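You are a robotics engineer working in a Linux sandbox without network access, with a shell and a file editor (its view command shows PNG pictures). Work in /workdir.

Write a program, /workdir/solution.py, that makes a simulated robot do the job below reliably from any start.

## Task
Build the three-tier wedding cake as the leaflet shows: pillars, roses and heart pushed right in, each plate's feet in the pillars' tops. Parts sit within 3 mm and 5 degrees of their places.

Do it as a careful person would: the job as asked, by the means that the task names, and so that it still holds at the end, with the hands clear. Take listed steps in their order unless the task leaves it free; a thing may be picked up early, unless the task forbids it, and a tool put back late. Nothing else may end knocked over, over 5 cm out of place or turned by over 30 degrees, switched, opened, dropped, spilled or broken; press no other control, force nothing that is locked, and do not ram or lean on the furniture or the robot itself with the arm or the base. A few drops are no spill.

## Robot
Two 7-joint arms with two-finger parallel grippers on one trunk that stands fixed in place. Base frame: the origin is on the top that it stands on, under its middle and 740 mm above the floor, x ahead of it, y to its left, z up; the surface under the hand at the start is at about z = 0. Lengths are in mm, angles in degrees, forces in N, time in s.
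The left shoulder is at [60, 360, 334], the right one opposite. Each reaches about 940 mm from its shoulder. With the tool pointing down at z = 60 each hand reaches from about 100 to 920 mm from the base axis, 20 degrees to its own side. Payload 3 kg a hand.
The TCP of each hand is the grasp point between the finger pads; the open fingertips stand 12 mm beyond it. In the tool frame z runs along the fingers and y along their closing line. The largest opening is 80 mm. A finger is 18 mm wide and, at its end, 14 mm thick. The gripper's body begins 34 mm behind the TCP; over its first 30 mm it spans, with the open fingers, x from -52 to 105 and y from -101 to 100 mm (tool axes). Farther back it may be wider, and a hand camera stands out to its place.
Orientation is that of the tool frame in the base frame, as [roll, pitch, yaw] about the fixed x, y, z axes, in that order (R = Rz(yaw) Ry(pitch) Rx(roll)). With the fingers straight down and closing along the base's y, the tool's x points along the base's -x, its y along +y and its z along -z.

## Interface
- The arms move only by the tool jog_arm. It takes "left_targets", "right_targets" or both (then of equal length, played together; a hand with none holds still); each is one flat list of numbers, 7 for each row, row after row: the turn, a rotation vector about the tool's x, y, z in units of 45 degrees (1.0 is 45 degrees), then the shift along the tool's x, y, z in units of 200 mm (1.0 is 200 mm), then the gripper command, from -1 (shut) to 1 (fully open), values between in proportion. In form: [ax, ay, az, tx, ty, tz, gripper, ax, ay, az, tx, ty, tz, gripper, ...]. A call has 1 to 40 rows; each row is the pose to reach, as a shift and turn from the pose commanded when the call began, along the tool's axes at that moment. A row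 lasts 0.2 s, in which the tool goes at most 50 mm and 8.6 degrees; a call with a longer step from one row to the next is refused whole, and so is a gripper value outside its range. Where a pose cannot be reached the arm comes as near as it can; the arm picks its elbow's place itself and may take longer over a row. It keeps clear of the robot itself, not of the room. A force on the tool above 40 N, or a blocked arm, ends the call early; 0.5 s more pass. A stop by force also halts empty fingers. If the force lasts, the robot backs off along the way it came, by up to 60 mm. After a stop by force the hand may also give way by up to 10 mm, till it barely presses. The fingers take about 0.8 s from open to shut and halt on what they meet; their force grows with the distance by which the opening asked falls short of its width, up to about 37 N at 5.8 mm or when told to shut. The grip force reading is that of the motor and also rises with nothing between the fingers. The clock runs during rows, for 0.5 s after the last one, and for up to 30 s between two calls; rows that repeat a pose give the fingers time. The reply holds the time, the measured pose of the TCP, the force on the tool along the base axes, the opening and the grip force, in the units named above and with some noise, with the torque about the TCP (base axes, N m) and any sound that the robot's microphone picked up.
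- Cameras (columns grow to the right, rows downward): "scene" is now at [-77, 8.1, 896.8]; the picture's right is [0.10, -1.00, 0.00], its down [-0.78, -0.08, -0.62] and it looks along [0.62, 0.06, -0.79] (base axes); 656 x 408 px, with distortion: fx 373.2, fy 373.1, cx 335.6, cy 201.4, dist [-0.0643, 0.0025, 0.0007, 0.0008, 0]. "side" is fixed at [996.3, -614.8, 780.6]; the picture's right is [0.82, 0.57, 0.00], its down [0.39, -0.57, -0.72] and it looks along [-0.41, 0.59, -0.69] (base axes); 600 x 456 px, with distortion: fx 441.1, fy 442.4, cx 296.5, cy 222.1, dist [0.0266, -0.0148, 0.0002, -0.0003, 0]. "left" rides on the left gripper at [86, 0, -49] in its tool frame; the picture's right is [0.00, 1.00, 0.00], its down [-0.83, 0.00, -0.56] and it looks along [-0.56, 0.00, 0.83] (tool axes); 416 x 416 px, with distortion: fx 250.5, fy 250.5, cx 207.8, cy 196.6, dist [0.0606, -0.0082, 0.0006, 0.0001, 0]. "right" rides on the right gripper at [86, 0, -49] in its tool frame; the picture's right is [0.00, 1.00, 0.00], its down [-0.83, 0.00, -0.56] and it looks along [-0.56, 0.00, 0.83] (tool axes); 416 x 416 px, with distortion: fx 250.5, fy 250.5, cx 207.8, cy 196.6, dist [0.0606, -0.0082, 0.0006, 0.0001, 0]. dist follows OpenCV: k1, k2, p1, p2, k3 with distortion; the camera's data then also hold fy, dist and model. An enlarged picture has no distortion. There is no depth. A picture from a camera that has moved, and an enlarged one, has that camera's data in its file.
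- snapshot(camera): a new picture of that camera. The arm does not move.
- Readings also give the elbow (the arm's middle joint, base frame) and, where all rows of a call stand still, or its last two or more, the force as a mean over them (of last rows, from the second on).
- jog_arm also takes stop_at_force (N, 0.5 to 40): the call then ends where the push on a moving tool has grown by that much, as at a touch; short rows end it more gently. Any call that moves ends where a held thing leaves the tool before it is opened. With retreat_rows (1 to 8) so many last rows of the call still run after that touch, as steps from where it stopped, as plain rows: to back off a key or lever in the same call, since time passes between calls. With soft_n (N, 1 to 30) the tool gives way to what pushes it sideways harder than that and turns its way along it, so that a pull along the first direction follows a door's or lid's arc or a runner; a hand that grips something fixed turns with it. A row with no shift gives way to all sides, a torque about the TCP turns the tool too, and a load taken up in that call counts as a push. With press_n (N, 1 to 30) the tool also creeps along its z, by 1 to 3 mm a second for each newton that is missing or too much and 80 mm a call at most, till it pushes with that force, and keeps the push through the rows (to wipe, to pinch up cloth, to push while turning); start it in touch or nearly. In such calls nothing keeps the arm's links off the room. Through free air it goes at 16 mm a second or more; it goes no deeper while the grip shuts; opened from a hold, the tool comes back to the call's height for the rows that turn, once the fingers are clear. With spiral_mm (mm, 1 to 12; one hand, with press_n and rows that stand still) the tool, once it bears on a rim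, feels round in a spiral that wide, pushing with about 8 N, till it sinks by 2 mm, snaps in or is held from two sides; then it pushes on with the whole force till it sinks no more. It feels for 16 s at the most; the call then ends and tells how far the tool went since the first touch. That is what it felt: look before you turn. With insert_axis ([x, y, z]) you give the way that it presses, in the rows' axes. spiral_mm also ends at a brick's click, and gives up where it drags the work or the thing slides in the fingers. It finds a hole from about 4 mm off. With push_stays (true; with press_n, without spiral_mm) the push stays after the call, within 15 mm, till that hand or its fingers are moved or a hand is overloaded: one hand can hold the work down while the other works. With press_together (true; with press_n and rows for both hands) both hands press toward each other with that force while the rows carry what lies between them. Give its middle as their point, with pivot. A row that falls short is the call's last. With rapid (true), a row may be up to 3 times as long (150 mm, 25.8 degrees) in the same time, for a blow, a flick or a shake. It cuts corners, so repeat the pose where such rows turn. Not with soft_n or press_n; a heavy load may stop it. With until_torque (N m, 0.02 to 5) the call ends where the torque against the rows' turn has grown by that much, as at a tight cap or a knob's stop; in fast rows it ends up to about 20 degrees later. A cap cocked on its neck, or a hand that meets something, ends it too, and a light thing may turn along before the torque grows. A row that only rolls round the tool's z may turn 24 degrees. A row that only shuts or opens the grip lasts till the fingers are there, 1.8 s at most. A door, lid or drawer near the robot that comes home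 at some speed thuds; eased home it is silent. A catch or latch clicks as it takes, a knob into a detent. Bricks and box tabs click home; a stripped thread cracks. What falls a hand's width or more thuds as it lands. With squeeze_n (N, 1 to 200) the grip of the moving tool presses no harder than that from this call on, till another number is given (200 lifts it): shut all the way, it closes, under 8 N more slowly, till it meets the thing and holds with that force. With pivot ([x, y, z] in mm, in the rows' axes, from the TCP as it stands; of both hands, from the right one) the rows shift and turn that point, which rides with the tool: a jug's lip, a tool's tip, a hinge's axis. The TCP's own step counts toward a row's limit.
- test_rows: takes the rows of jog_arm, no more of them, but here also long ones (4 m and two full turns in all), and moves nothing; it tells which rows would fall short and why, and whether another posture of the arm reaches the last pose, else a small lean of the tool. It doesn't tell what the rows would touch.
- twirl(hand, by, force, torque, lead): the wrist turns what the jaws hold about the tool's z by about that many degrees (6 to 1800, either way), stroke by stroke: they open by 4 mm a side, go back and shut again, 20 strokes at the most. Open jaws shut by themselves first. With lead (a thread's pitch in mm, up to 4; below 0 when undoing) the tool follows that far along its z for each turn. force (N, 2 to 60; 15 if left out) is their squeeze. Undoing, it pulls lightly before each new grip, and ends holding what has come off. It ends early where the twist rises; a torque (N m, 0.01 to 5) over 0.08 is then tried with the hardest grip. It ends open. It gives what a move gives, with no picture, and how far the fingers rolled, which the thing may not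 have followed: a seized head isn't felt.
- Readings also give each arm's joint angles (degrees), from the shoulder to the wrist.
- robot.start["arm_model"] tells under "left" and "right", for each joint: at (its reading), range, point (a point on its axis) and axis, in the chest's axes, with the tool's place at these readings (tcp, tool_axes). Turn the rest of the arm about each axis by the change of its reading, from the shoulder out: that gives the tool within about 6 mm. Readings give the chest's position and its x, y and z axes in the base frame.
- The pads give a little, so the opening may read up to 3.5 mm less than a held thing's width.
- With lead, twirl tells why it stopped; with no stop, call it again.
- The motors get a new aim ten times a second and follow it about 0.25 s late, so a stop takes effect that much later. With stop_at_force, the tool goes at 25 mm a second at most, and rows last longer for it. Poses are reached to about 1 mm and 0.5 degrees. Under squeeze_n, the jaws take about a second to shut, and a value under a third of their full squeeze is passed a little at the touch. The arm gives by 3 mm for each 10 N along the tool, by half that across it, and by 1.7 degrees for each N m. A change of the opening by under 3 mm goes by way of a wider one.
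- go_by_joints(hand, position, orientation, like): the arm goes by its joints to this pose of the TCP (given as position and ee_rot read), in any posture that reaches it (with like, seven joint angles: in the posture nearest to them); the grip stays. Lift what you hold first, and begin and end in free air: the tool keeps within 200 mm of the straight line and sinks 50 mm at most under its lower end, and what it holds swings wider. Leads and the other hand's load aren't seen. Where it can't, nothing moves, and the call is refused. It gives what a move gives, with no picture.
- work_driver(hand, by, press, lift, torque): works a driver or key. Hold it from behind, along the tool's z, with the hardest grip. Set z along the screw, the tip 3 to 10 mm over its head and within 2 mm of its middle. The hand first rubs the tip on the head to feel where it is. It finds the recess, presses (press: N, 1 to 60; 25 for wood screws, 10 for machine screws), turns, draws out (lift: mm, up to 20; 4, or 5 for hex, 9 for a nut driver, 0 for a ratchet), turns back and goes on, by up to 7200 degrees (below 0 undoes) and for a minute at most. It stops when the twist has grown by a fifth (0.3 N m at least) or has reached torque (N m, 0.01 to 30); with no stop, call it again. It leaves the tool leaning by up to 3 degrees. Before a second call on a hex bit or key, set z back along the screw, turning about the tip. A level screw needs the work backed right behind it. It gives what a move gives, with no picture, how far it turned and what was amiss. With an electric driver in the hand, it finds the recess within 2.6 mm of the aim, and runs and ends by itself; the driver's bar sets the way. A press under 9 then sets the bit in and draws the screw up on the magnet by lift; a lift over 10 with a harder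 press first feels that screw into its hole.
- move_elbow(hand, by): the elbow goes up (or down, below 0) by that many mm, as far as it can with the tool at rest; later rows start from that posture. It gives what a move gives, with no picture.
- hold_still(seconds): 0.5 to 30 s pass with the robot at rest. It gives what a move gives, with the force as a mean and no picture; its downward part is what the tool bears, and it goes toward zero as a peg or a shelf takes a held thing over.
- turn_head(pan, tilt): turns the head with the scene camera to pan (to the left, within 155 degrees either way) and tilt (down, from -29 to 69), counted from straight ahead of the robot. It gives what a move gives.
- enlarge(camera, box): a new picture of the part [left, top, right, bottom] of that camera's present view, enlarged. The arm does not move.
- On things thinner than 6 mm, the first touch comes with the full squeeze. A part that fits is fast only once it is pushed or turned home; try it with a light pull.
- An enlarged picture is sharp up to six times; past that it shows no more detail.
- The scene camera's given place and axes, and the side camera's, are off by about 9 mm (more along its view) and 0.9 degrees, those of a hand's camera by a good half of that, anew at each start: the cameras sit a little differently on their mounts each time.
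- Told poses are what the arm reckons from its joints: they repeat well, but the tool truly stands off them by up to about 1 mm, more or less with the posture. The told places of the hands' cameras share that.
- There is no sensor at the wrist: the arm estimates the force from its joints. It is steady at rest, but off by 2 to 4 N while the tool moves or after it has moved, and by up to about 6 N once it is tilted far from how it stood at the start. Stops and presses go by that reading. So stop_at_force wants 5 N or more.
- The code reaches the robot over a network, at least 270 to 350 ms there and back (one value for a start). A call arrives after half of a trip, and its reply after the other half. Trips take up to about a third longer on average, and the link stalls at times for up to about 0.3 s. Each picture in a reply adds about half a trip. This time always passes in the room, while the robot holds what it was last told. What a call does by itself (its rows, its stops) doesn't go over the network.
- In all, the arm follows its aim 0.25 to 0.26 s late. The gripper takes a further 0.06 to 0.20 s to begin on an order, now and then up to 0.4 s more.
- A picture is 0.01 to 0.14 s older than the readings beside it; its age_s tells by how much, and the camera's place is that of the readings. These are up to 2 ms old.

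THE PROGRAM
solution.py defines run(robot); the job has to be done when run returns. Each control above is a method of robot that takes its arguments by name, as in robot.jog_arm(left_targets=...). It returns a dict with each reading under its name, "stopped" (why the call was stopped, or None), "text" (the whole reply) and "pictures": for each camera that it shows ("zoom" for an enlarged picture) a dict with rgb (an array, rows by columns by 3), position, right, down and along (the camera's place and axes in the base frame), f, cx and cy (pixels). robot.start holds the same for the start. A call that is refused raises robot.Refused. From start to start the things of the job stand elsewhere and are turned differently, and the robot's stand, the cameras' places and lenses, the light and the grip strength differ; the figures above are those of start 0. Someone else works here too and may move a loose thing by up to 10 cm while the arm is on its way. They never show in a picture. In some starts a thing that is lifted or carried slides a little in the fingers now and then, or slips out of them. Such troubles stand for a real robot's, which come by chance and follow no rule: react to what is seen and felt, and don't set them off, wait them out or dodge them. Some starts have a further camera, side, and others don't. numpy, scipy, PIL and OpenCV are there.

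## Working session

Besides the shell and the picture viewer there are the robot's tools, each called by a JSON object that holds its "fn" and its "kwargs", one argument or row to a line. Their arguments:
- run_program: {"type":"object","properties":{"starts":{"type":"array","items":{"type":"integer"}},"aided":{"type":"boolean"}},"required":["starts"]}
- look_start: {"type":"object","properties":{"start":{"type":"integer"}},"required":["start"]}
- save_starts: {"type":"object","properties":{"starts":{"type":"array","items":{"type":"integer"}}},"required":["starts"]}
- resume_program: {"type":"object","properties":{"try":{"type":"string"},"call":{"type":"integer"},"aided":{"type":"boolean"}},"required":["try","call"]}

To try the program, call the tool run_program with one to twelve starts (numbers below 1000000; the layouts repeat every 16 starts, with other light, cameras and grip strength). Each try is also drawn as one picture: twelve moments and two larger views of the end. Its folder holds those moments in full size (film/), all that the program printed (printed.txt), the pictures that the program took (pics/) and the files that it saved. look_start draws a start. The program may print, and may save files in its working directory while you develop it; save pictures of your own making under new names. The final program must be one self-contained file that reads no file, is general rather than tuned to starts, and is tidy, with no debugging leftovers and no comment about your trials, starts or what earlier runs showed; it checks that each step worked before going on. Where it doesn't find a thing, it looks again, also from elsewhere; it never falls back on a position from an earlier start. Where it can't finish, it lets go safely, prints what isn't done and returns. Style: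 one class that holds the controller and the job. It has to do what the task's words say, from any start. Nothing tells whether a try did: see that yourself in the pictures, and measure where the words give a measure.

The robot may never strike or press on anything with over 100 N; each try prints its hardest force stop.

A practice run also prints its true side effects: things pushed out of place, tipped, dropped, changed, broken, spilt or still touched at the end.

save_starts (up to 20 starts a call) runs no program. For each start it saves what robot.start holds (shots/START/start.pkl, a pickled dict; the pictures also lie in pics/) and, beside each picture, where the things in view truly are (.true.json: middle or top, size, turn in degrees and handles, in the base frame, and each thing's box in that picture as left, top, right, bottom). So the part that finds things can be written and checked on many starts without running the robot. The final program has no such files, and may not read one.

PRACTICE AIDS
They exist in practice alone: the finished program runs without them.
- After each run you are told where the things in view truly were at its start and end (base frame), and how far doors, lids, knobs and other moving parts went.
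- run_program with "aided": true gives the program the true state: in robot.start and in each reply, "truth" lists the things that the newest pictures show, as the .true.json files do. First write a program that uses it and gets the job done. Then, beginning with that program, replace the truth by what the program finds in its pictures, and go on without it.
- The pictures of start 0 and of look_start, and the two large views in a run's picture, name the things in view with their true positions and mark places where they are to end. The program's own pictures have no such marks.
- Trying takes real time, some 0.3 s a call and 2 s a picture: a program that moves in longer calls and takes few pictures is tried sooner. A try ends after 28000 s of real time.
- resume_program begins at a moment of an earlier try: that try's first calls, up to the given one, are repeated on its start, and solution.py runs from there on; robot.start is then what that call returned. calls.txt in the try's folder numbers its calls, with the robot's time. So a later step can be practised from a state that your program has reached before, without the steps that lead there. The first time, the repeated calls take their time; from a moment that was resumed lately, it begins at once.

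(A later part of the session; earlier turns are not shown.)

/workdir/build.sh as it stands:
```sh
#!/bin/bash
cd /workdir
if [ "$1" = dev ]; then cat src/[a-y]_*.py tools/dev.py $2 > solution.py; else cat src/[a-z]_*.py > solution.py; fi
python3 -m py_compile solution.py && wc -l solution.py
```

```bash
cd /workdir && ./build.sh dev && cat src/a_head.py src/b_kinds.py src/c_motion.py
```

```text
1796 solution.py
"""Builds the three-tier wedding cake: roses, tall pillars, middle tier, short pillars, top tier, heart.

Lengths are in mm and angles in degrees. Poses are 4x4 matrices in a world frame whose z = 0 is the table top.
A peg part's frame has its origin at the peg's tip and z along the part; a tier's frame lies in the middle of its
top, with x toward one of its pillars or feet.
"""
from itertools import combinations, islice, product
from types import SimpleNamespace

import cv2
import numpy as np
from scipy.optimize import least_squares
from scipy.spatial.transform import Rotation


def frame(at=(0, 0, 0), yaw=0, pitch=0, roll=0):
    pose = np.eye(4)
    pose[:3, :3] = Rotation.from_euler("xyz", [roll, pitch, yaw], degrees=True).as_matrix()
    pose[:3, 3] = at
    return pose


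def twist(motion):
    """Poses from rows of [shift, rotation vector in degrees]."""
    motion = np.asarray(motion, float)
    poses = np.zeros(motion.shape[:-1] + (4, 4))
    poses[..., :3, :3] = Rotation.from_rotvec(np.radians(motion[..., 3:6])).as_matrix()
    poses[..., :3, 3] = motion[..., :3]
    poses[..., 3, 3] = 1
    return poses


def moved(pose, by):
    pose = pose.copy()
    pose[:3, 3] += by
    return pose


def carry(pose, points):
    """Points given in a frame (or in each of a stack of frames), expressed in the frame's parent."""
    return np.asarray(points, float) @ np.swapaxes(pose[..., :3, :3], -1, -2) + pose[..., None, :3, 3]


def turn_between(a, b):
    """The rotation vector, in degrees about the axes of a, that turns a into b."""
    return np.degrees(Rotation.from_matrix(a[:3, :3].T @ b[:3, :3]).as_rotvec())


def apart(a, b):
    return norm(a[:3, 3] - b[:3, 3]), norm(turn_between(a, b))


def line(a, b, step=45, turn=8):
    """Evenly spaced poses after a, up to and with b."""
    shift, angle = apart(a, b)
    parts = np.arange(1, max(1, int(np.ceil(max(shift / step, angle / turn)))) + 1)[:, None]
    motion = np.r_[(inv(a) @ b)[:3, 3], turn_between(a, b)]
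    return list(a @ twist(motion * parts / len(parts)))


def glide(a, b):
    """Closely spaced poses after a, up to and with b, on a straight line that begins and ends slowly."""
    parts = np.linspace(0, 1, int(6 + 1.1 * np.sqrt(apart(a, b)[0]) + apart(a, b)[1] / 8))[1:, None]
    return list(a @ twist(np.r_[(inv(a) @ b)[:3, 3], turn_between(a, b)] * parts ** 2 * (3 - 2 * parts)))


def spun(pose, toward):
    """The pose turned about its own z until its x points as nearly as it can in a direction."""
    return pose @ frame(yaw=heading(np.asarray(toward) @ pose[:3, :3]))


def tilt(pose):
    """The angle between a frame's z and the vertical."""
    return np.degrees(np.arccos(np.clip(pose[2, 2], -1, 1)))


def heading(vector):
    return np.degrees(np.arctan2(vector[1], vector[0]))


def wrap(angle, period=360):
    return (angle + period / 2) % period - period / 2


def ring(radius, count, z=0, start=0):
    angles = np.radians(start + np.arange(count) * 360 / count)
    return np.c_[radius * np.cos(angles), radius * np.sin(angles), np.full(count, z)]


def lattice(*axes):
    return np.stack(np.meshgrid(*axes, indexing="ij"), -1).reshape(-1, len(axes)).astype(float)


def shell(low, high, spacing, margin):
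    """Points over the faces of a box, each with the margin that it has to keep from obstacles."""
    points = lattice(*[np.linspace(a, b, int(np.ceil((b - a) / spacing)) + 1) for a, b in zip(low, high)])
    points = points[((points == low) | (points == high)).any(1)]
    return np.c_[points, np.full(len(points), margin)]


def box(pose, half):
    return SimpleNamespace(into=inv(pose), half=np.array(half, float), round=False, pad=0)


def drum(pose, radius, low, high, pad=0):
    return SimpleNamespace(into=inv(pose @ frame((0, 0, (low + high) / 2))), round=True, pad=pad,
                           half=np.array([radius, (high - low) / 2]))


def distance(solid, points):
    """The signed distance of points from a box or drum."""
    local = np.abs(carry(solid.into, points))
    if solid.round:
        local = np.c_[np.hypot(local[:, 0], local[:, 1]), local[:, 2]]
    out = local - solid.half
    return np.sqrt((np.maximum(out, 0) ** 2).sum(1)) + np.minimum(out.max(1), 0) - solid.pad


norm, inv = np.linalg.norm, np.linalg.inv
HANDS = ("left", "right")
OTHER = {"left": "right", "right": "left"}
SIDE = {"left": 1, "right": -1}
UP = np.array([0.0, 0.0, 1.0])
DOWN = np.diag([-1.0, 1.0, -1.0, 1.0])
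TABLE = box(frame((500, 0, -100)), (2000, 2000, 100))
TABLE_TOP = box(frame((510, 40, 0)), (335, 600, 500))
WALL = box(frame((500, 1190, 0)), (2000, 500, 2000))
NEAR_SIDE = box(frame((200, 0, 140)), (200, 600, 140))

# The gripper in its tool frame: palm, housing, side box, camera, flange and its handle, and one finger.
PALM = np.concatenate([shell(*part) for part in [
    ((-21, -100, -50), (21, 100, -34), 13, 3), ((-30, -103, -110), (30, 103, -55), 19, 4),
    ((-53, -19, -84), (-29, 19, -44), 13, 3), ((72, -16, -84), (108, 16, -48), 12, 4),
    ((-42, -42, -185), (42, 42, -110), 21, 6), ((-30, -98, -160), (30, 98, -110), 25, 6)]])
FINGER = np.concatenate([shell((-9, 0, -6), (9, 13.5, 12.3), 6.5, 1), shell((-10, 10, -34), (10, 25, -20), 8, 1.5)])
PAD_MIDDLE = 3.6
# Spheres round the forearm: distance back from the wrist, offset to the inner side, radius.
FOREARM = np.array([(0, -10, 50), (0, 40, 48), (0, 88, 48), (50, 100, 42), (100, 100, 42), (150, 75, 45),
                    (200, 35, 55), (250, 0, 62), (310, 0, 62), (380, 0, 65)], float)


def turned(*profile, at=(0, 0, 0)):
    """A convex solid of revolution about z from pairs of height and radius, as its corner points."""
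    return np.concatenate([ring(radius, 20 if radius < 30 else 48, z) for z, radius in profile]) + at


def slab(pose, half):
    return carry(pose, lattice(*[(-size, size) for size in half]))


def kind(name, colour, pieces, solids, stances, **more):
    """What is known of a sort of thing: convex pieces for its outline, solids for its bulk, the ways it can rest."""
    chance = np.random.default_rng(0)
    sizes = np.array([np.sort(np.ptp(piece, axis=0))[1:].prod() for piece in pieces])
    chosen = [pieces[i] for i in chance.choice(len(pieces), 60, p=sizes / sizes.sum())]
    core = np.array([chance.dirichlet((0.7, 0.7, 0.7)) @ chance.choice(piece, 3, replace=False) for piece in chosen])
    bulk = np.concatenate([piece[::max(len(piece) // 16, 1)] for piece in pieces])
    _, width, length = np.sort(np.ptp(np.concatenate(pieces), axis=0))
    more = {"faces": [], "grips": [], "count": 1, "sure": 0.3, "round": False, "peg": 0, **more}
    return SimpleNamespace(name=name, colour=colour, pieces=pieces, solids=solids, stances=stances, core=core,
                           width=width, length=length, middle=core.mean(0), bulk=np.c_[bulk, np.ones(len(bulk))],
                           **more)


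def grounded(sort, stance):
    """Whether a thing touches the level that it is on in this stance, and is not borne by a block or riser."""
    return carry(stance, sort.bulk[:, :3])[:, 2].min() < 3


def grips_across(height, width, opening, spins, leans=(0, 15, 30, 42, 52, 62, 75, 90), cost=0, final=True):
    """Grips across a part's axis at this height, with the tool leaning from that axis by more or less.

    The part can be put in with the grips that have a family; those of one family differ only by a turn about it.
    """
    return [SimpleNamespace(tool=frame((0, 0, height), spin, lean) @ DOWN @ frame((0, 0, -depth)), width=width,
                            opening=opening, family=(lean, depth, width) if final else None,
                            cost=cost + 0.6 * min(abs(lean), 90) + 4 * (depth - PAD_MIDDLE))
            for spin, depth, lean in product(spins, (PAD_MIDDLE, 8), sorted({*leans, *np.negative(leans)}))]


def peg_part(name, colour, pieces, peg, lying, **more):
    """A part with a peg: it stands in its block or on its tip, or it lies with its tip at a height and a slope."""
    solids = [drum(np.eye(4), np.hypot(x, y).max(), z.min(), z.max()) for x, y, z in map(np.transpose, pieces)]
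    yaws = [0] if more["round"] else range(0, 180, 12)
    stances = [frame((0, 0, z), yaw) for z in (BLOCK_HEIGHT - peg, 0) for yaw in yaws]
    stances += [frame((0, 0, lying[0]), yaw, 0, lying[1]) for yaw in range(0, 360, 12)]
    return kind(name, colour, pieces, solids, stances, peg=peg, **more)


def pillar(name, colour, peg, height, **more):
    pieces = [turned((0, 3), (6, 5.9), (peg, 5.9)), turned((peg, 13), (peg + 4.5, 13)),
              turned((peg + 4.5, 10.5), (peg + 8.5, 10.5)), turned((peg + 8.5, 9), (height - 11, 9)),
              turned((height - 12, 9), (height - 8, 12), (height, 12))]
    grips = grips_across(height - 23, 17.5, 33, SPINS)
    grips += grips_across(height - 23, 17.5, 33, SPINS, (105, 120, 135), final=False)
    grips += grips_across(peg - 14, 11.8, 26, SPINS, (45, 60, 75, 90, 105, 120, 135), cost=20, final=False)
    grips += [SimpleNamespace(tool=frame((0, 0, (peg + height) / 2), spin, 0, roll) @ frame((0, 0, -18)), family=None,
                              width=height - peg, opening=height - peg + 11, cost=110)
              for spin, roll in product(range(0, 360, 5), (90, -90))]
    return peg_part(name, colour, pieces, peg, (13.5, 91), faces=[ring(4.6, 20, height)], height=height, count=3,
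                    round=True, grips=grips, squeeze=12, **more)


def tier(name, radius, height, plate, top, sockets, feet=0, riser=0, base=4, **more):
    """A cake of this radius and height on a plate; top is the height of its top where it waits on its riser."""
    pieces = [turned((-height, radius), (-4.5, radius), (0, radius - 3)),
              turned((-height - base, plate), (-height, plate))]
    solids = [drum(np.eye(4), radius + 1, -height, 0), drum(np.eye(4), plate, -height - base, -height)]
    stances = [frame((0, 0, top), 180)]
    if feet:
        pieces += [turned((-FOOT, 2.3), (0, 3.2), at=at) for at in ring(feet, 3, -height - base)]
        solids.append(drum(np.eye(4), riser, -top, -height - base))
        stances.append(frame((0, 0, height + base + FOOT), 180))
    return kind(name, "pale", pieces, solids, stances, radius=radius, plate=plate, top=top, height=height + base,
                sockets=sockets, round=True, sure=0.5, **more)


def block(name, half):
    return kind(name, "wood", [slab(frame(), half)], [box(frame(), half)],
                [frame((0, 0, half[2]), yaw) for yaw in range(0, 180, 6)], faces=[slab(frame(), half)[1::2]])


BLOCK_HEIGHT, FOOT, SPINS = 44, 7, range(0, 360, 15)
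TALL_SEATS, ROSE_SEATS, SHORT_SEATS, HEART_SEAT = ring(48, 3), ring(79, 3, start=60), ring(32, 3), np.zeros((1, 3))
BOTTOM = tier("bottom tier", 100, 76, 122, 88, np.r_[TALL_SEATS, ROSE_SEATS], base=12, bores=[7.7] * 3 + [4.9] * 3)
MIDDLE = tier("middle tier", 65, 55, 79, 95, SHORT_SEATS, feet=48, riser=52, bores=[7.7] * 3)
TOP = tier("top tier", 38.5, 45, 53.5, 85, HEART_SEAT, feet=32, riser=39, bores=[4.9], squeeze=4.5, grips=[
    SimpleNamespace(tool=frame((0, 0, -15), yaw) @ DOWN, width=70, opening=80, cost=0) for yaw in range(0, 360, 60)])
TALL = pillar("tall pillar", "pale", 36, 96, tier=BOTTOM, seats=TALL_SEATS, sure=0.45)
SHORT = pillar("short pillar", "gold", 28, 73, tier=MIDDLE, seats=SHORT_SEATS)
ROSE = peg_part("rose", "rose", [turned((0, 1.5), (3, 3), (22, 3)), turned((22, 8), (27, 9)),
                                 turned((27, 9), (35, 14.5), (43, 16.6), (47, 14), (49, 8))],
                22, (3, 72), tier=BOTTOM, seats=ROSE_SEATS, count=3, round=True, squeeze=12,
                grips=grips_across(41, 32, 45, SPINS))
HALF_HEART = np.r_[turned((-2.75, 12.5), (2.75, 12.5))[:, [0, 2, 1]] + (11.5, 0, 62.5), [(0, -2.75, 36), (0, 2.75, 36)]]
HEART = peg_part("heart", "gold", [turned((0, 1.5), (3, 3), (40, 3)), turned((22, 8), (25, 8), (27, 4)),
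                                   HALF_HEART, HALF_HEART * (-1, 1, 1)],
                 22, (10, 95), tier=TOP, seats=HEART_SEAT, round=False, squeeze=12,
                 grips=grips_across(59, 5, 24, (0, 180)) + grips_across(62, 48, 60, (90, 270), cost=40))
PILLAR_BLOCK = block("pillar block", (95, 55, BLOCK_HEIGHT / 2))
FLOWER_BLOCK = block("flower block", (125, 30, BLOCK_HEIGHT / 2))
BOARD = frame((30, 0, 133), 0, -26.5), (1.5, 210, 148.5)
LEAFLET = kind("leaflet", "pale", [slab(*BOARD)], [box(*BOARD), box(frame((-55, 0, 100)), (45, 160, 100))],
               [frame(yaw=yaw) for yaw in range(-45, 46, 5)])
KINDS = BOTTOM, MIDDLE, LEAFLET, TOP, PILLAR_BLOCK, FLOWER_BLOCK, ROSE, SHORT, HEART, TALL

HOVER = 25  # how high over its place a thing is first looked at
CRADLE_GAP = 60  # the opening of the fingers that hold the middle tier's plate between their sides
CLEAR, SNUG = 10, -8  # how far off its rim those fingers stand before and while they hold it
LEANS = 30, 27, 24.5, 22, 19  # how far they lean from the vertical, to bear it from below
RIBBON = -44  # the height of the middle of the ribbon round the middle tier
# Where to look for things: hand, point, slants, range and directions of view; first the whole table, then closer.
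ANY_WAY = range(0, 360, 30)
STATIONS = [("right", (630, -190, 0), (0, 12), 480, ANY_WAY), ("left", (620, 300, 0), (0, 12), 480, ANY_WAY),
            ("right", (420, -200, 80), (25, 10), 440, range(120, 250, 30))]
STATIONS += [("left" if y > 0 else "right", (x, y, 0), (slant, 12), 420, ANY_WAY)
             for slant in (0, 25) for y in (130, -90, 380, -340) for x in (720, 460)]


class Setback(Exception):
    """A step did not go as planned."""


class CakeBuilder:
    def __init__(self, robot):
        self.robot = robot
        self.reading = robot.start
        self.random = np.random.default_rng(0)
        self.things, self.fixtures, self.given_up, self.overviews = [], [], [], {}
        self.stopped, self.slips, self.setbacks = None, 0, 0
        self.arms = {hand: self.describe_arm(hand) for hand in HANDS}

    # ---------------------------------------------------------------- the arms

    def describe_arm(self, hand):
        start = self.robot.start
        model, camera = start["arm_model"][hand], start["pictures"][hand]
        chest, tool, lens = np.eye(4), np.eye(4), np.eye(4)
        chest[:3] = np.c_[np.transpose(start["chest axes"]), start["chest position"]]
        tool[:3] = np.c_[np.transpose(model["tool_axes"]), model["tcp"]]
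        lens[:3] = np.c_[camera["right"], camera["down"], camera["along"], camera["position"]]
        points = carry(chest, model["point"])
        axes = np.array(model["axis"]) @ chest[:3, :3].T
        axes /= norm(axes, axis=1, keepdims=True)
        screws = np.zeros((7, 4, 4))
        screws[:, :3, :3] = np.cross(np.eye(3), axes[:, None])
        screws[:, :3, 3] = np.cross(points, axes)
        told = frame(start[hand + "_position"], *start[hand + "_ee_rot"][::-1])
        return SimpleNamespace(
            points=points, axes=axes, screws=screws, squares=screws @ screws, tool=chest @ tool,
< truncated lines 292-299 >
        return reply

    def tool(self, hand):
        at = self.reading[hand + "_position"] + self.arms[hand].bias
        return frame(at, *self.reading[hand + "_ee_rot"][::-1])

    def joints(self, hand):
        return np.array(self.reading[hand + "_joint angles"], float)

    def gap(self, hand):
        return self.reading[hand + "_finger_gap"]

    def jog(self, paths, step=45, turn=8, rest=1, **options):
        """Moves one or both tools through their lists of poses. Returns whether the moves went all the way."""
        rows = {}
        for hand, path in paths.items():
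            poses = [self.arms[hand].aim] + list(path)
            rows[hand] = [pose for a, b in zip(poses, poses[1:]) for pose in line(a, b, step, turn)]
        count = max(map(len, rows.values())) + rest
        for first in range(0, count, 40):
            for hand, poses in rows.items():
                arm, targets = self.arms[hand], []
                part = [poses[min(i, len(poses) - 1)] for i in range(first, min(first + 40, count))]
                for pose in part:
                    shift = (inv(arm.aim) @ pose)[:3, 3]
                    targets += [*turn_between(arm.aim, pose) / 45, *shift / 200, arm.gap / 40 - 1]
                options[hand + "_targets"] = [float(value) for value in targets]
                arm.aim = part[-1]
            self.stopped = self.call("jog_arm", **options)["stopped"]
            short = any(np.greater(apart(self.tool(hand), self.arms[hand].aim), (6, 3)).any() for hand in rows)
            if self.stopped or short:
                self.call("hold_still", seconds=0.5)
                for hand in rows:
                    self.arms[hand].aim = self.tool(hand)
                return False
        return True

    def move(self, hand, *path, **options):
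        if not self.jog({hand: path}, **options):
            raise Setback(f"the {hand} hand did not get where it should")

    def ease(self, hand, *path, **options):
        """A short, exact move, which takes out what is left between the commanded and the measured pose."""
        lag = inv(self.tool(hand)) @ self.arms[hand].aim
        return self.jog({hand: [pose @ lag for pose in path]}, **options)

    def grip(self, hand, gap, force=200):
        """Opens or shuts the fingers and returns the opening that they reach."""
        self.arms[hand].gap = gap
        self.jog({hand: [self.arms[hand].aim]}, rest=0 if gap else 3, squeeze_n=force)
        return self.gap(hand)

    # ---------------------------------------------------------------- kinematics

    def forward(self, hand, joints):
        """The tool's pose and each joint's place and axis at these joint angles."""
        arm = self.arms[hand]
        angles = np.radians(joints - arm.zero)[:, None, None]
        links = np.eye(4) + np.sin(angles) * arm.screws + (1 - np.cos(angles)) * arm.squares
        links[0, :3, 3] += arm.bias
        for i in range(1, 7):
            links[i] = links[i - 1] @ links[i]
        points = carry(links, arm.points[:, None])[:, 0]
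        return links[6] @ arm.tool, points, (links[:, :3, :3] @ arm.axes[:, :, None])[:, :, 0]

    def inverse(self, hand, goal, joints, swivel=None):
        """Joint angles for a pose, found from the given ones; with swivel the elbow is drawn to that side."""
        low, high = self.arms[hand].limits
        for attempt in range(45):
            pose, points, axes = self.forward(hand, joints)
            spin = cv2.Rodrigues(goal[:3, :3] @ pose[:3, :3].T)[0][:, 0]
            error = np.r_[(goal[:3, 3] - pose[:3, 3]) / 300, spin]
            jacobian = np.r_[np.cross(axes, pose[:3, 3] - points).T / 300, axes.T]
            solver = jacobian.T @ inv(jacobian @ jacobian.T + 1e-3 * np.eye(6))
            change = np.degrees(solver @ error)
            if swivel is not None and attempt < 25:
                pull = (np.array([0, 0, swivel, 0, 0, 0, 0]) - joints) * [0.1, 0, 0.5, 0, 0.2, 0, 0]
                pull += np.maximum(low + 20 - joints, 0) - np.maximum(joints - high + 20, 0)
                change += pull - solver @ jacobian @ pull
            if norm(error) < 3e-3 and np.abs(change).max() < 0.7:
                return joints
            joints = np.clip(joints + change / max(1, np.abs(change).max() / 20), low, high)
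        return None

    def roll(self, hand, pose):
        """Roughly the angle of the last joint at a pose."""
        bearing = heading(pose[:3, 3] - self.arms[hand].points[1])
        return wrap(SIDE[hand] * (heading(pose[:3, 1]) - 90 - bearing) + 45) - 45

    def postures(self, hand, goal):
        """The postures that reach a pose, the more natural ones first."""
        shoulder = self.arms[hand].points[1]
        if norm(goal[:3, 3] - 210 * goal[:3, 2] - shoulder) > 815:
            return
        bearing, roll = -SIDE[hand] * heading(goal[:3, 3] - shoulder), self.roll(hand, goal)
        for swivel in (0, 50, -50):
            for wrist in (roll, -45 + (-150 if roll > -45 else 150)):
                seed = np.clip([bearing, 15, 0, 110, 0, 70, wrist], *self.arms[hand].limits)
                joints = self.inverse(hand, goal, seed, swivel)
                if joints is not None:
                    yield joints
                    break
            else:
                return

    def follow(self, hand, poses, joints):
        """The postures in which the arm would pass along a path, or None if it cannot."""
        way = [joints]
        for a, b in zip(poses, poses[1:]):
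            for pose in line(a, b, 45, 15):
                way.append(self.inverse(hand, pose, way[-1]))
                if way[-1] is None:
                    return None
        return way

    # ---------------------------------------------------------------- clearance and planning

    def limbs(self, hand, joints):
        """Spheres (x, y, z, radius) that cover the forearm and the wrist."""
        pose, points, axes = self.forward(hand, joints)
        back = axes[4] * np.sign(axes[4] @ (points[3] - points[4]))
        forearm = points[4] + FOREARM[:, :2] @ np.array([back, -SIDE[hand] * axes[5]])
        wrist = carry(pose, [(0, 0, -165), (0, 0, -205), (0, 0, -245)])
        return np.r_[np.c_[forearm, FOREARM[:, 2]], np.c_[wrist, np.full(3, 50)]]

    @staticmethod
    def gripper_solids(pose, gap):
        parts = [((0, 0, -42), (21, 100, 8)), ((0, 0, -105), (30, 103, 55)), ((-41, 0, -64), (12, 19, 20))]
        for side in (1, -1):
            parts += [((0, side * (gap / 2 + 7), 3), (9.5, 7.5, 10)), ((0, side * (gap / 2 + 14), -20), (10, 12, 14))]
        return [box(pose @ frame(at), half) for at, half in parts]

    def arm_solids(self, hand, joints=None, pad=20):
        joints = self.joints(hand) if joints is None else joints
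        pose = self.forward(hand, joints)[0]
        solids = [drum(frame(ball[:3]), 0, 0, 0, ball[3]) for ball in self.limbs(hand, joints)]
        solids += self.gripper_solids(pose, self.gap(hand)) + [box(pose @ frame((90, 0, -66)), (18, 16, 18))]
        for solid in solids:
            solid.pad += pad
        return solids

    @staticmethod
    def solids(thing):
        into = inv(thing.pose)
        return [SimpleNamespace(**{**vars(solid), "into": solid.into @ into}) for solid in thing.kind.solids]

    def clutter(self, *spared):
        return [solid for thing in self.things if not any(thing is other for other in spared)
                for solid in self.solids(thing)]

    def obstacles(self, *spared):
        """The table first, then the wall and the things; until the leaflet is found, all the room it might take."""
        return [TABLE, WALL] + self.fixtures + self.clutter(*spared) + ([] if self.having(LEAFLET) else [NEAR_SIDE])

    @staticmethod
    def hand_points(gap, load=None):
        finger = FINGER + [0, gap / 2, 0, 0]
        points = [PALM, finger, finger * [1, -1, 1, 1]]
        if load is not None:
            points.append(np.c_[carry(load.grasp, load.kind.bulk[:, :3]), load.kind.bulk[:, 3]])
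        return np.concatenate(points)

    @staticmethod
    def clearance(balls, solids, pose=np.eye(4), enough=40):
        """The least distance between the solids and spheres that are given in the frame of pose."""
        points, radii = carry(pose, balls[:, :3]), balls[:, 3]
        middle = (points.min(0) + points.max(0))[None] / 2
        extent = (norm(points - middle, axis=1) + radii).max()
        for solid in solids:
            if distance(solid, middle)[0] - extent < enough:
                enough = min(enough, (distance(solid, points) - radii).min())
        return enough

    def plan(self, hand, options, solids, gap=None, spare=10, every_posture=False):
        """Yields the options that the arm can carry out, best first, each with the postures along its path.

        An option has a path of poses and a cost; room of less than spare mm round the hand adds to the cost.
        """
        waiting = sorted(options, key=lambda option: option.cost)
        for option in waiting:
            option.room = None
        while waiting:
            option = waiting.pop(0)
            if option.room is None:
                option.room, points = spare, self.hand_points(getattr(option, "gap", gap or self.gap(hand)))
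                for pose in sorted(option.path, key=lambda pose: pose[2, 3]):
                    if option.room >= 0 and self.clearance(points, solids[:1], pose) >= 0:
                        option.room = self.clearance(points, solids[1:], pose, option.room)
                    else:
                        option.room = -1
                if option.room >= 0:
                    option.cost += 100 * (1 - option.room / spare) ** 2
                    waiting = sorted([option] + waiting, key=lambda option: option.cost)
                continue
            for joints in self.postures(hand, option.path[0]):
                way = self.follow(hand, option.path, joints)
                if way and all(self.clearance(self.limbs(hand, q), solids) > 8 for q in way):
                    yield SimpleNamespace(**vars(option), way=way)
                    if not every_posture:
                        break

    def effort(self, hand, pose):
        """A cost for getting the tool to a pose, which is higher for a twisted wrist and for a long reach."""
        arm, roll, wrist = self.arms[hand], self.roll(hand, pose), pose[:3, 3] - 210 * pose[:3, 2]
        travel = 0.1 * abs(roll - self.joints(hand)[6]) + 0.03 * norm(pose[:3, 3] - arm.aim[:3, 3])
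        stretch = 0.2 * max(norm(wrist - arm.points[1]) - 680, 0) + 0.1 * max(-SIDE[hand] * wrist[1] - 100, 0)
        return travel + stretch + max(abs(roll + 45) - 125, 0)

    def route(self, hand, goal, joints, solids):
        """A way up, across and down to a pose: the poses across, and the posture after them."""
        arm = self.arms[hand]
        points = self.hand_points(self.gap(hand), arm.load)

        def room(q):
            return min(self.clearance(points, solids, self.forward(hand, q)[0], 20),
                       self.clearance(self.limbs(hand, q), solids, enough=20))

        ends = (arm.aim, self.joints(hand)), (goal, joints)
        least = [min(room(q) - 3, 0) for _, q in ends]
        for detour, height in product((False, True), (190, 250, 320, 400, 480)):
            tops, corners = [], []
            for (pose, q), allowed in zip(ends, least):
                for rise in np.linspace(1, 0, 4) * max(height - pose[2, 3], 0):
                    way = self.follow(hand, [pose, moved(pose, rise * UP)], q)
                    if way and all(room(q) >= allowed for q in way[1:]):
                        break
                tops.append(moved(pose, rise * UP))
                corners.append(way[-1] if way else q)
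            if detour:
                corners.insert(1, next(self.postures(hand, self.parking(hand, height))))
            across = [q for a, b in zip(corners, corners[1:])
                      for q in np.linspace(a, b, int(np.abs(b - a).max() / 4) + 3)[1:]]
            need = np.minimum(15, np.minimum(np.arange(len(across)) * 3 + room(corners[0]),
                                             np.arange(len(across))[::-1] * 3 + room(corners[-1])) - 2)
            if all(room(q) >= wanted for q, wanted in zip(across, need)):
                poses = [tops[0]]
                path = [self.forward(hand, q)[0] for q in across[:-1]] + [tops[1]]
                for pose, later in zip(path, path[1:]):
                    if np.greater(apart(poses[-1], later), (45, 8)).any():
                        poses.append(pose)
                return poses + [tops[1]], corners[-1]
        return None

    def travel(self, hand, goal, joints, first=True):
        """Takes the tool round all known things to a pose; the other arm makes way if it has to."""
        arm, other = self.arms[hand], OTHER[hand]
        route = self.route(hand, goal, joints, self.obstacles() + self.arm_solids(other))
        if route is None and first and not self.is_parked(other):
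            self.park(other, first=False)
            route = self.route(hand, goal, joints, self.obstacles() + self.arm_solids(other))
        if route is None:
            raise Setback(f"there is no free way for the {hand} hand")
        poses, posture = route
        arrived = self.jog({hand: poses if norm(poses[0] - arm.aim) > 0.01 else poses[1:]})
        if self.stopped:
            raise Setback(f"the {hand} hand was stopped on its way")
        if not arrived or norm(self.limbs(hand, self.joints(hand)) - self.limbs(hand, posture), axis=1).max() > 60:
            angles = Rotation.from_matrix(poses[-1][:3, :3]).as_euler("xyz", degrees=True)
            reply = self.call("go_by_joints", hand=hand, position=(poses[-1][:3, 3] - arm.bias).tolist(),
                              orientation=angles.tolist(), like=posture.tolist())
            arm.aim = self.tool(hand) if reply["stopped"] else poses[-1]
        if apart(self.tool(hand), arm.aim)[0] > 2.5:
            arm.aim = self.tool(hand)
        if norm(goal - arm.aim) > 0.01:
            self.move(hand, goal)

    @staticmethod
    def parking(hand, height=420):
        return frame((340, 530 * SIDE[hand], max(height, 420))) @ DOWN

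    def is_parked(self, hand):
        return apart(self.arms[hand].aim, self.parking(hand))[0] < 5

    def park(self, hand, first=True):
        if not self.is_parked(hand):
            self.travel(hand, self.parking(hand), next(self.postures(hand, self.parking(hand))), first)

    def go(self, hand, option):
        """Goes to the start of a planned path, after parking the other arm if that stands in the path."""
        solids = self.arm_solids(OTHER[hand], pad=30)
        points = self.hand_points(self.gap(hand))
        if any(min(self.clearance(points, solids, self.forward(hand, q)[0]),
                   self.clearance(self.limbs(hand, q), solids)) < 0 for q in option.way):
            self.park(OTHER[hand])
        self.travel(hand, option.path[0], option.way[0])
```

{"fn": "run_program", "kwargs": {
  "starts": [309,314,316,318,319,304],
  "aided": true
}}

```text
start 309: the program ran to its end; ended at 727 s after 346 calls; force stops 0; side effects: none; picture: runs/026_start309/film.png
truly, at the start (base frame, mm): middle cake tier middle [566.0, 319.0, 62.0], turned 83.0 degrees; top cake tier middle [588.0, -172.0, 57.0], turned 82.0 degrees; heart topper middle [705.0, 456.0, 60.0], turned 99.0 degrees; tall white pillar middle [721.0, -282.0, 56.0], turned 95.0 degrees; short gold pillar middle [781.0, -276.0, 53.0], turned 95.0 degrees; sugar rose middle [734.0, 266.0, 47.0], turned 99.0 degrees; tall white pillar middle [715.0, -219.0, 56.0], turned 95.0 degrees; short gold pillar middle [775.0, -213.0, 53.0], turned 95.0 degrees; sugar rose middle [724.0, 329.0, 47.0], turned 99.0 degrees; tall white pillar middle [709.0, -156.0, 56.0], turned 95.0 degrees; short gold pillar middle [769.0, -151.0, 53.0], turned 95.0 degrees; sugar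 rose middle [715.0, 392.0, 47.0], turned 99.0 degrees; bottom cake tier middle [615.0, 50.0, 44.0], turned 90.0 degrees; narrow wooden riser middle [588.0, -172.0, 18.0], turned 82.0 degrees; flower block middle [719.0, 361.0, 22.0], turned 99.0 degrees; wedding cake leaflet middle [328.0, -146.0, 133.0], turned 93.0 degrees
truly, at the end (base frame, mm): middle cake tier middle [614.0, 50.0, 174.0], turned 91.0 degrees; top cake tier middle [614.0, 50.0, 273.0], turned 91.0 degrees; heart topper middle [614.0, 50.0, 317.0], turned 90.0 degrees; tall white pillar middle [639.0, 9.0, 100.0], turned 125.0 degrees; short gold pillar middle [630.0, 78.0, 216.0], turned 126.0 degrees; sugar rose middle [694.0, 50.0, 91.0], turned 84.0 degrees; tall white pillar middle [639.0, 92.0, 100.0], turned 125.0 degrees; short gold pillar middle [583.0, 49.0, 216.0], turned 81.0 degrees; sugar rose middle [576.0, -18.0, 91.0], turned 68.0 degrees; tall white pillar middle [567.0, 50.0, 100.0], turned 125.0 degrees; short gold pillar middle [631.0, 23.0, 216.0], turned 112.0 degrees; sugar rose middle [575.0, 118.0, 91.0], turned 68.0 degrees
The cake is built.

start 314: the program ran to its end; ended at 825 s after 390 calls; force stops 0; side effects: none; picture: runs/026_start314/film.png
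truly, at the start (base frame, mm): middle cake tier middle [537.0, 271.0, 62.0], turned 93.0 degrees; top cake tier middle [581.0, -233.0, 57.0], turned 95.0 degrees; heart topper middle [753.0, 419.0, 60.0], turned 81.0 degrees; tall white pillar middle [730.0, -295.0, 56.0], turned 95.0 degrees; short gold pillar middle [789.0, -290.0, 53.0], turned 95.0 degrees; sugar rose middle [724.0, 230.0, 47.0], turned 81.0 degrees; tall white pillar middle [724.0, -233.0, 56.0], turned 95.0 degrees; short gold pillar middle [784.0, -227.0, 53.0], turned 95.0 degrees; sugar rose middle [734.0, 293.0, 47.0], turned 81.0 degrees; tall white pillar middle [667.0, -140.0, 13.0], turned -73.0 degrees; short gold pillar middle [731.0, -118.0, 37.0], turned 156.0 degrees; sugar rose middle [743.0, 356.0, 47.0], turned 81.0 degrees; wedding cake leaflet middle [354.0, -341.0, 133.0], turned 100.0 degrees; wide wooden riser middle [537.0, 271.0, 18.0], turned 93.0 degrees; bottom cake tier middle [615.0, 50.0, 44.0], turned 90.0 degrees; narrow wooden riser middle [581.0, -233.0, 18.0], turned 95.0 degrees
truly, at the end (base frame, mm): middle cake tier middle [615.0, 50.0, 174.0], turned 88.0 degrees; top cake tier middle [615.0, 50.0, 273.0], turned 89.0 degrees; heart topper middle [615.0, 50.0, 317.0], turned 91.0 degrees; tall white pillar middle [639.0, 91.0, 100.0], turned 140.0 degrees; short gold pillar middle [632.0, 77.0, 216.0], turned 139.0 degrees; sugar rose middle [576.0, -18.0, 91.0], turned 51.0 degrees; tall white pillar middle [638.0, 8.0, 100.0], turned 110.0 degrees; short gold pillar middle [630.0, 22.0, 216.0], turned 107.0 degrees; sugar rose middle [694.0, 50.0, 91.0], turned 67.0 degrees; tall white pillar middle [567.0, 50.0, 100.0], turned 91.0 degrees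; short gold pillar middle [583.0, 51.0, 216.0], turned -131.0 degrees; sugar rose middle [575.0, 118.0, 91.0], turned 52.0 degrees; wedding cake leaflet middle [354.0, -341.0, 133.0], turned 100.0 degrees
The cake is built.

start 316: the program ran to its end; ended at 701 s after 348 calls; force stops 0; side effects: none; picture: runs/026_start316/film.png
truly, at the start (base frame, mm): middle cake tier middle [521.0, 244.0, 62.0], turned 89.0 degrees; top cake tier middle [577.0, -229.0, 57.0], turned 105.0 degrees; heart topper middle [736.0, 381.0, 60.0], turned 103.0 degrees; tall white pillar middle [689.0, -335.0, 56.0], turned 87.0 degrees; short gold pillar middle [720.0, -384.0, 37.0], turned -70.0 degrees; sugar rose middle [779.0, 194.0, 47.0], turned 103.0 degrees; tall white pillar middle [693.0, -272.0, 56.0], turned 87.0 degrees; short gold pillar middle [753.0, -275.0, 53.0], turned 87.0 degrees; sugar rose middle [765.0, 256.0, 47.0], turned 103.0 degrees; tall white pillar middle [697.0, -209.0, 56.0], turned 87.0 degrees; short gold pillar middle [757.0, -212.0, 53.0], turned 87.0 degrees; sugar rose middle [750.0, 318.0, 47.0], turned 103.0 degrees; bottom cake tier middle [615.0, 0.0, 44.0], turned 90.0 degrees; wedding cake leaflet middle [345.0, -254.0, 133.0], turned 96.0 degrees; narrow wooden riser middle [577.0, -229.0, 18.0], turned 105.0 degrees; flower block middle [757.0, 287.0, 22.0], turned 103.0 degrees
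truly, at the end (base frame, mm): middle cake tier middle [615.0, 0.0, 174.0], turned 91.0 degrees; top cake tier middle [615.0, 0.0, 273.0], turned 91.0 degrees; heart topper middle [615.0, 0.0, 317.0], turned 90.0 degrees; tall white pillar middle [639.0, -41.0, 100.0], turned 117.0 degrees; short gold pillar middle [584.0, 0.0, 216.0], turned 6.0 degrees; sugar rose middle [576.0, 69.0, 91.0], turned 88.0 degrees; tall white pillar middle [639.0, 41.0, 100.0], turned 117.0 degrees; short gold pillar middle [631.0, 29.0, 216.0], turned 102.0 degrees; sugar rose middle [694.0, 0.0, 91.0], turned 88.0 degrees; tall white pillar middle [567.0, 0.0, 100.0], turned 102.0 degrees; short gold pillar middle [631.0, -27.0, 216.0], turned 119.0 degrees; sugar rose middle [575.0, -69.0, 91.0], turned 73.0 degrees; wedding cake leaflet middle [345.0, -254.0, 133.0], turned 96.0 degrees
The cake is built.

start 318: the program ran to its end; ended at 904 s after 423 calls; force stops 0; side effects: none; picture: runs/026_start318/film.png
truly, at the start (base frame, mm): middle cake tier middle [551.0, 288.0, 62.0], turned 108.0 degrees; top cake tier middle [559.0, -233.0, 57.0], turned 93.0 degrees; heart topper middle [709.0, 430.0, 60.0], turned 99.0 degrees; tall white pillar middle [741.0, -316.0, 56.0], turned 123.0 degrees; short gold pillar middle [747.0, -372.0, 13.0], turned -25.0 degrees; sugar rose middle [739.0, 240.0, 47.0], turned 99.0 degrees; tall white pillar middle [705.0, -220.0, 56.0], turned 110.0 degrees; short gold pillar middle [761.0, -199.0, 53.0], turned 110.0 degrees; sugar rose middle [729.0, 304.0, 47.0], turned 99.0 degrees; tall white pillar middle [580.0, -130.0, 13.0], turned -138.0 degrees; short gold pillar middle [677.0, -78.0, 18.0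], turned -164.0 degrees; sugar rose middle [719.0, 367.0, 47.0], turned 99.0 degrees; bottom cake tier middle [615.0, 50.0, 44.0], turned 90.0 degrees; wide wooden riser middle [551.0, 288.0, 18.0], turned 108.0 degrees; narrow wooden riser middle [559.0, -233.0, 18.0], turned 93.0 degrees; wedding cake leaflet middle [331.0, -134.0, 133.0], turned 104.0 degrees
truly, at the end (base frame, mm): middle cake tier middle [615.0, 49.0, 174.0], turned 89.0 degrees; top cake tier middle [615.0, 49.0, 273.0], turned 90.0 degrees; heart topper middle [615.0, 49.0, 317.0], turned 90.0 degrees; tall white pillar middle [639.0, 8.0, 100.0], turned 151.0 degrees; short gold pillar middle [583.0, 49.0, 216.0], turned 128.0 degrees; sugar rose middle [575.0, -18.0, 91.0], turned 83.0 degrees; tall white pillar middle [639.0, 91.0, 100.0], turned 139.0 degrees; short gold pillar middle [631.0, 77.0, 216.0], turned 127.0 degrees; sugar rose middle [694.0, 50.0, 91.0], turned 84.0 degrees; tall white pillar middle [567.0, 50.0, 100.0], turned 26.0 degrees; short gold pillar middle [630.0, 21.0, 216.0], turned -140.0 degrees; sugar rose middle [575.0, 118.0, 91.0], turned 84.0 degrees
The cake is built.

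start 319: the program ran to its end; ended at 722 s after 356 calls; force stops 0; side effects: none; picture: runs/026_start319/film.png
truly, at the start (base frame, mm): middle cake tier middle [591.0, 292.0, 62.0], turned 93.0 degrees; top cake tier middle [545.0, -184.0, 57.0], turned 76.0 degrees; heart topper middle [794.0, 409.0, 60.0], turned 93.0 degrees; tall white pillar middle [706.0, -305.0, 56.0], turned 106.0 degrees; short gold pillar middle [750.0, -407.0, 13.0], turned -6.0 degrees; sugar rose middle [802.0, 217.0, 47.0], turned 93.0 degrees; tall white pillar middle [689.0, -245.0, 56.0], turned 106.0 degrees; short gold pillar middle [747.0, -228.0, 53.0], turned 106.0 degrees; sugar rose middle [800.0, 281.0, 47.0], turned 93.0 degrees; tall white pillar middle [672.0, -184.0, 56.0], turned 106.0 degrees; short gold pillar middle [729.0, -168.0, 53.0], turned 106.0 degrees; sugar rose middle [797.0, 345.0, 47.0], turned 93.0 degrees; wedding cake leaflet middle [312.0, -283.0, 133.0], turned 78.0 degrees; narrow wooden riser middle [545.0, -184.0, 18.0], turned 76.0 degrees; pillar block middle [718.0, -237.0, 22.0], turned 106.0 degrees
truly, at the end (base frame, mm): middle cake tier middle [616.0, 50.0, 174.0], turned 91.0 degrees; top cake tier middle [615.0, 50.0, 273.0], turned 92.0 degrees; heart topper middle [615.0, 50.0, 317.0], turned 91.0 degrees; tall white pillar middle [639.0, 91.0, 100.0], turned 136.0 degrees; short gold pillar middle [584.0, 49.0, 216.0], turned 152.0 degrees; sugar rose middle [576.0, 119.0, 91.0], turned 77.0 degrees; tall white pillar middle [639.0, 9.0, 100.0], turned 120.0 degrees; short gold pillar middle [631.0, 78.0, 216.0], turned 125.0 degrees; sugar rose middle [576.0, -18.0, 91.0], turned 62.0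 degrees; tall white pillar middle [567.0, 50.0, 100.0], turned 120.0 degrees; short gold pillar middle [632.0, 23.0, 216.0], turned 122.0 degrees; sugar rose middle [694.0, 51.0, 91.0], turned 78.0 degrees; wedding cake leaflet middle [312.0, -283.0, 133.0], turned 78.0 degrees
The cake is built.

start 304: the program ran to its end; ended at 743 s after 374 calls; force stops 0; side effects: none; picture: runs/026_start304/film.png
truly, at the start (base frame, mm): middle cake tier middle [502.0, 390.0, 62.0], turned 110.0 degrees; top cake tier middle [517.0, -131.0, 57.0], turned 102.0 degrees; heart topper middle [696.0, 487.0, 60.0], turned 92.0 degrees; tall white pillar middle [733.0, -332.0, 13.0], turned -105.0 degrees; short gold pillar middle [807.0, -311.0, 37.0], turned -36.0 degrees; sugar rose middle [701.0, 295.0, 47.0], turned 92.0 degrees; tall white pillar middle [722.0, -202.0, 56.0], turned 82.0 degrees; short gold pillar middle [782.0, -211.0, 53.0], turned 82.0 degrees; sugar rose middle [699.0, 359.0, 47.0], turned 92.0 degrees; tall white pillar middle [731.0, -140.0, 56.0], turned 82.0 degrees; short gold pillar middle [790.0, -148.0, 53.0], turned 82.0 degrees; sugar rose middle [697.0, 423.0, 47.0], turned 92.0 degrees; bottom cake tier middle [615.0, 100.0, 44.0], turned 90.0 degrees; pillar block middle [752.0, -207.0, 22.0], turned 82.0 degrees; narrow wooden riser middle [517.0, -131.0, 18.0], turned 102.0 degrees; wide wooden riser middle [502.0, 390.0, 18.0], turned 110.0 degrees
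truly, at the end (base frame, mm): middle cake tier middle [616.0, 100.0, 174.0], turned 90.0 degrees; top cake tier middle [616.0, 100.0, 273.0], turned 90.0 degrees; heart topper middle [616.0, 100.0, 317.0], turned 90.0 degrees; tall white pillar middle [567.0, 100.0, 100.0], turned 75.0 degrees; short gold pillar middle [584.0, 99.0, 216.0], turned 8.0 degrees; sugar rose middle [576.0, 32.0, 91.0], turned 76.0 degrees; tall white pillar middle [639.0, 141.0, 100.0], turned 111.0 degrees; short gold pillar middle [632.0, 127.0, 216.0], turned 111.0 degrees; sugar rose middle [576.0, 168.0, 91.0], turned 76.0 degrees; tall white pillar middle [639.0, 59.0, 100.0], turned 97.0 degrees; short gold pillar middle [631.0, 72.0, 216.0], turned 96.0 degrees; sugar rose middle [694.0, 100.0, 91.0], turned 77.0 degrees
The cake is built.
```

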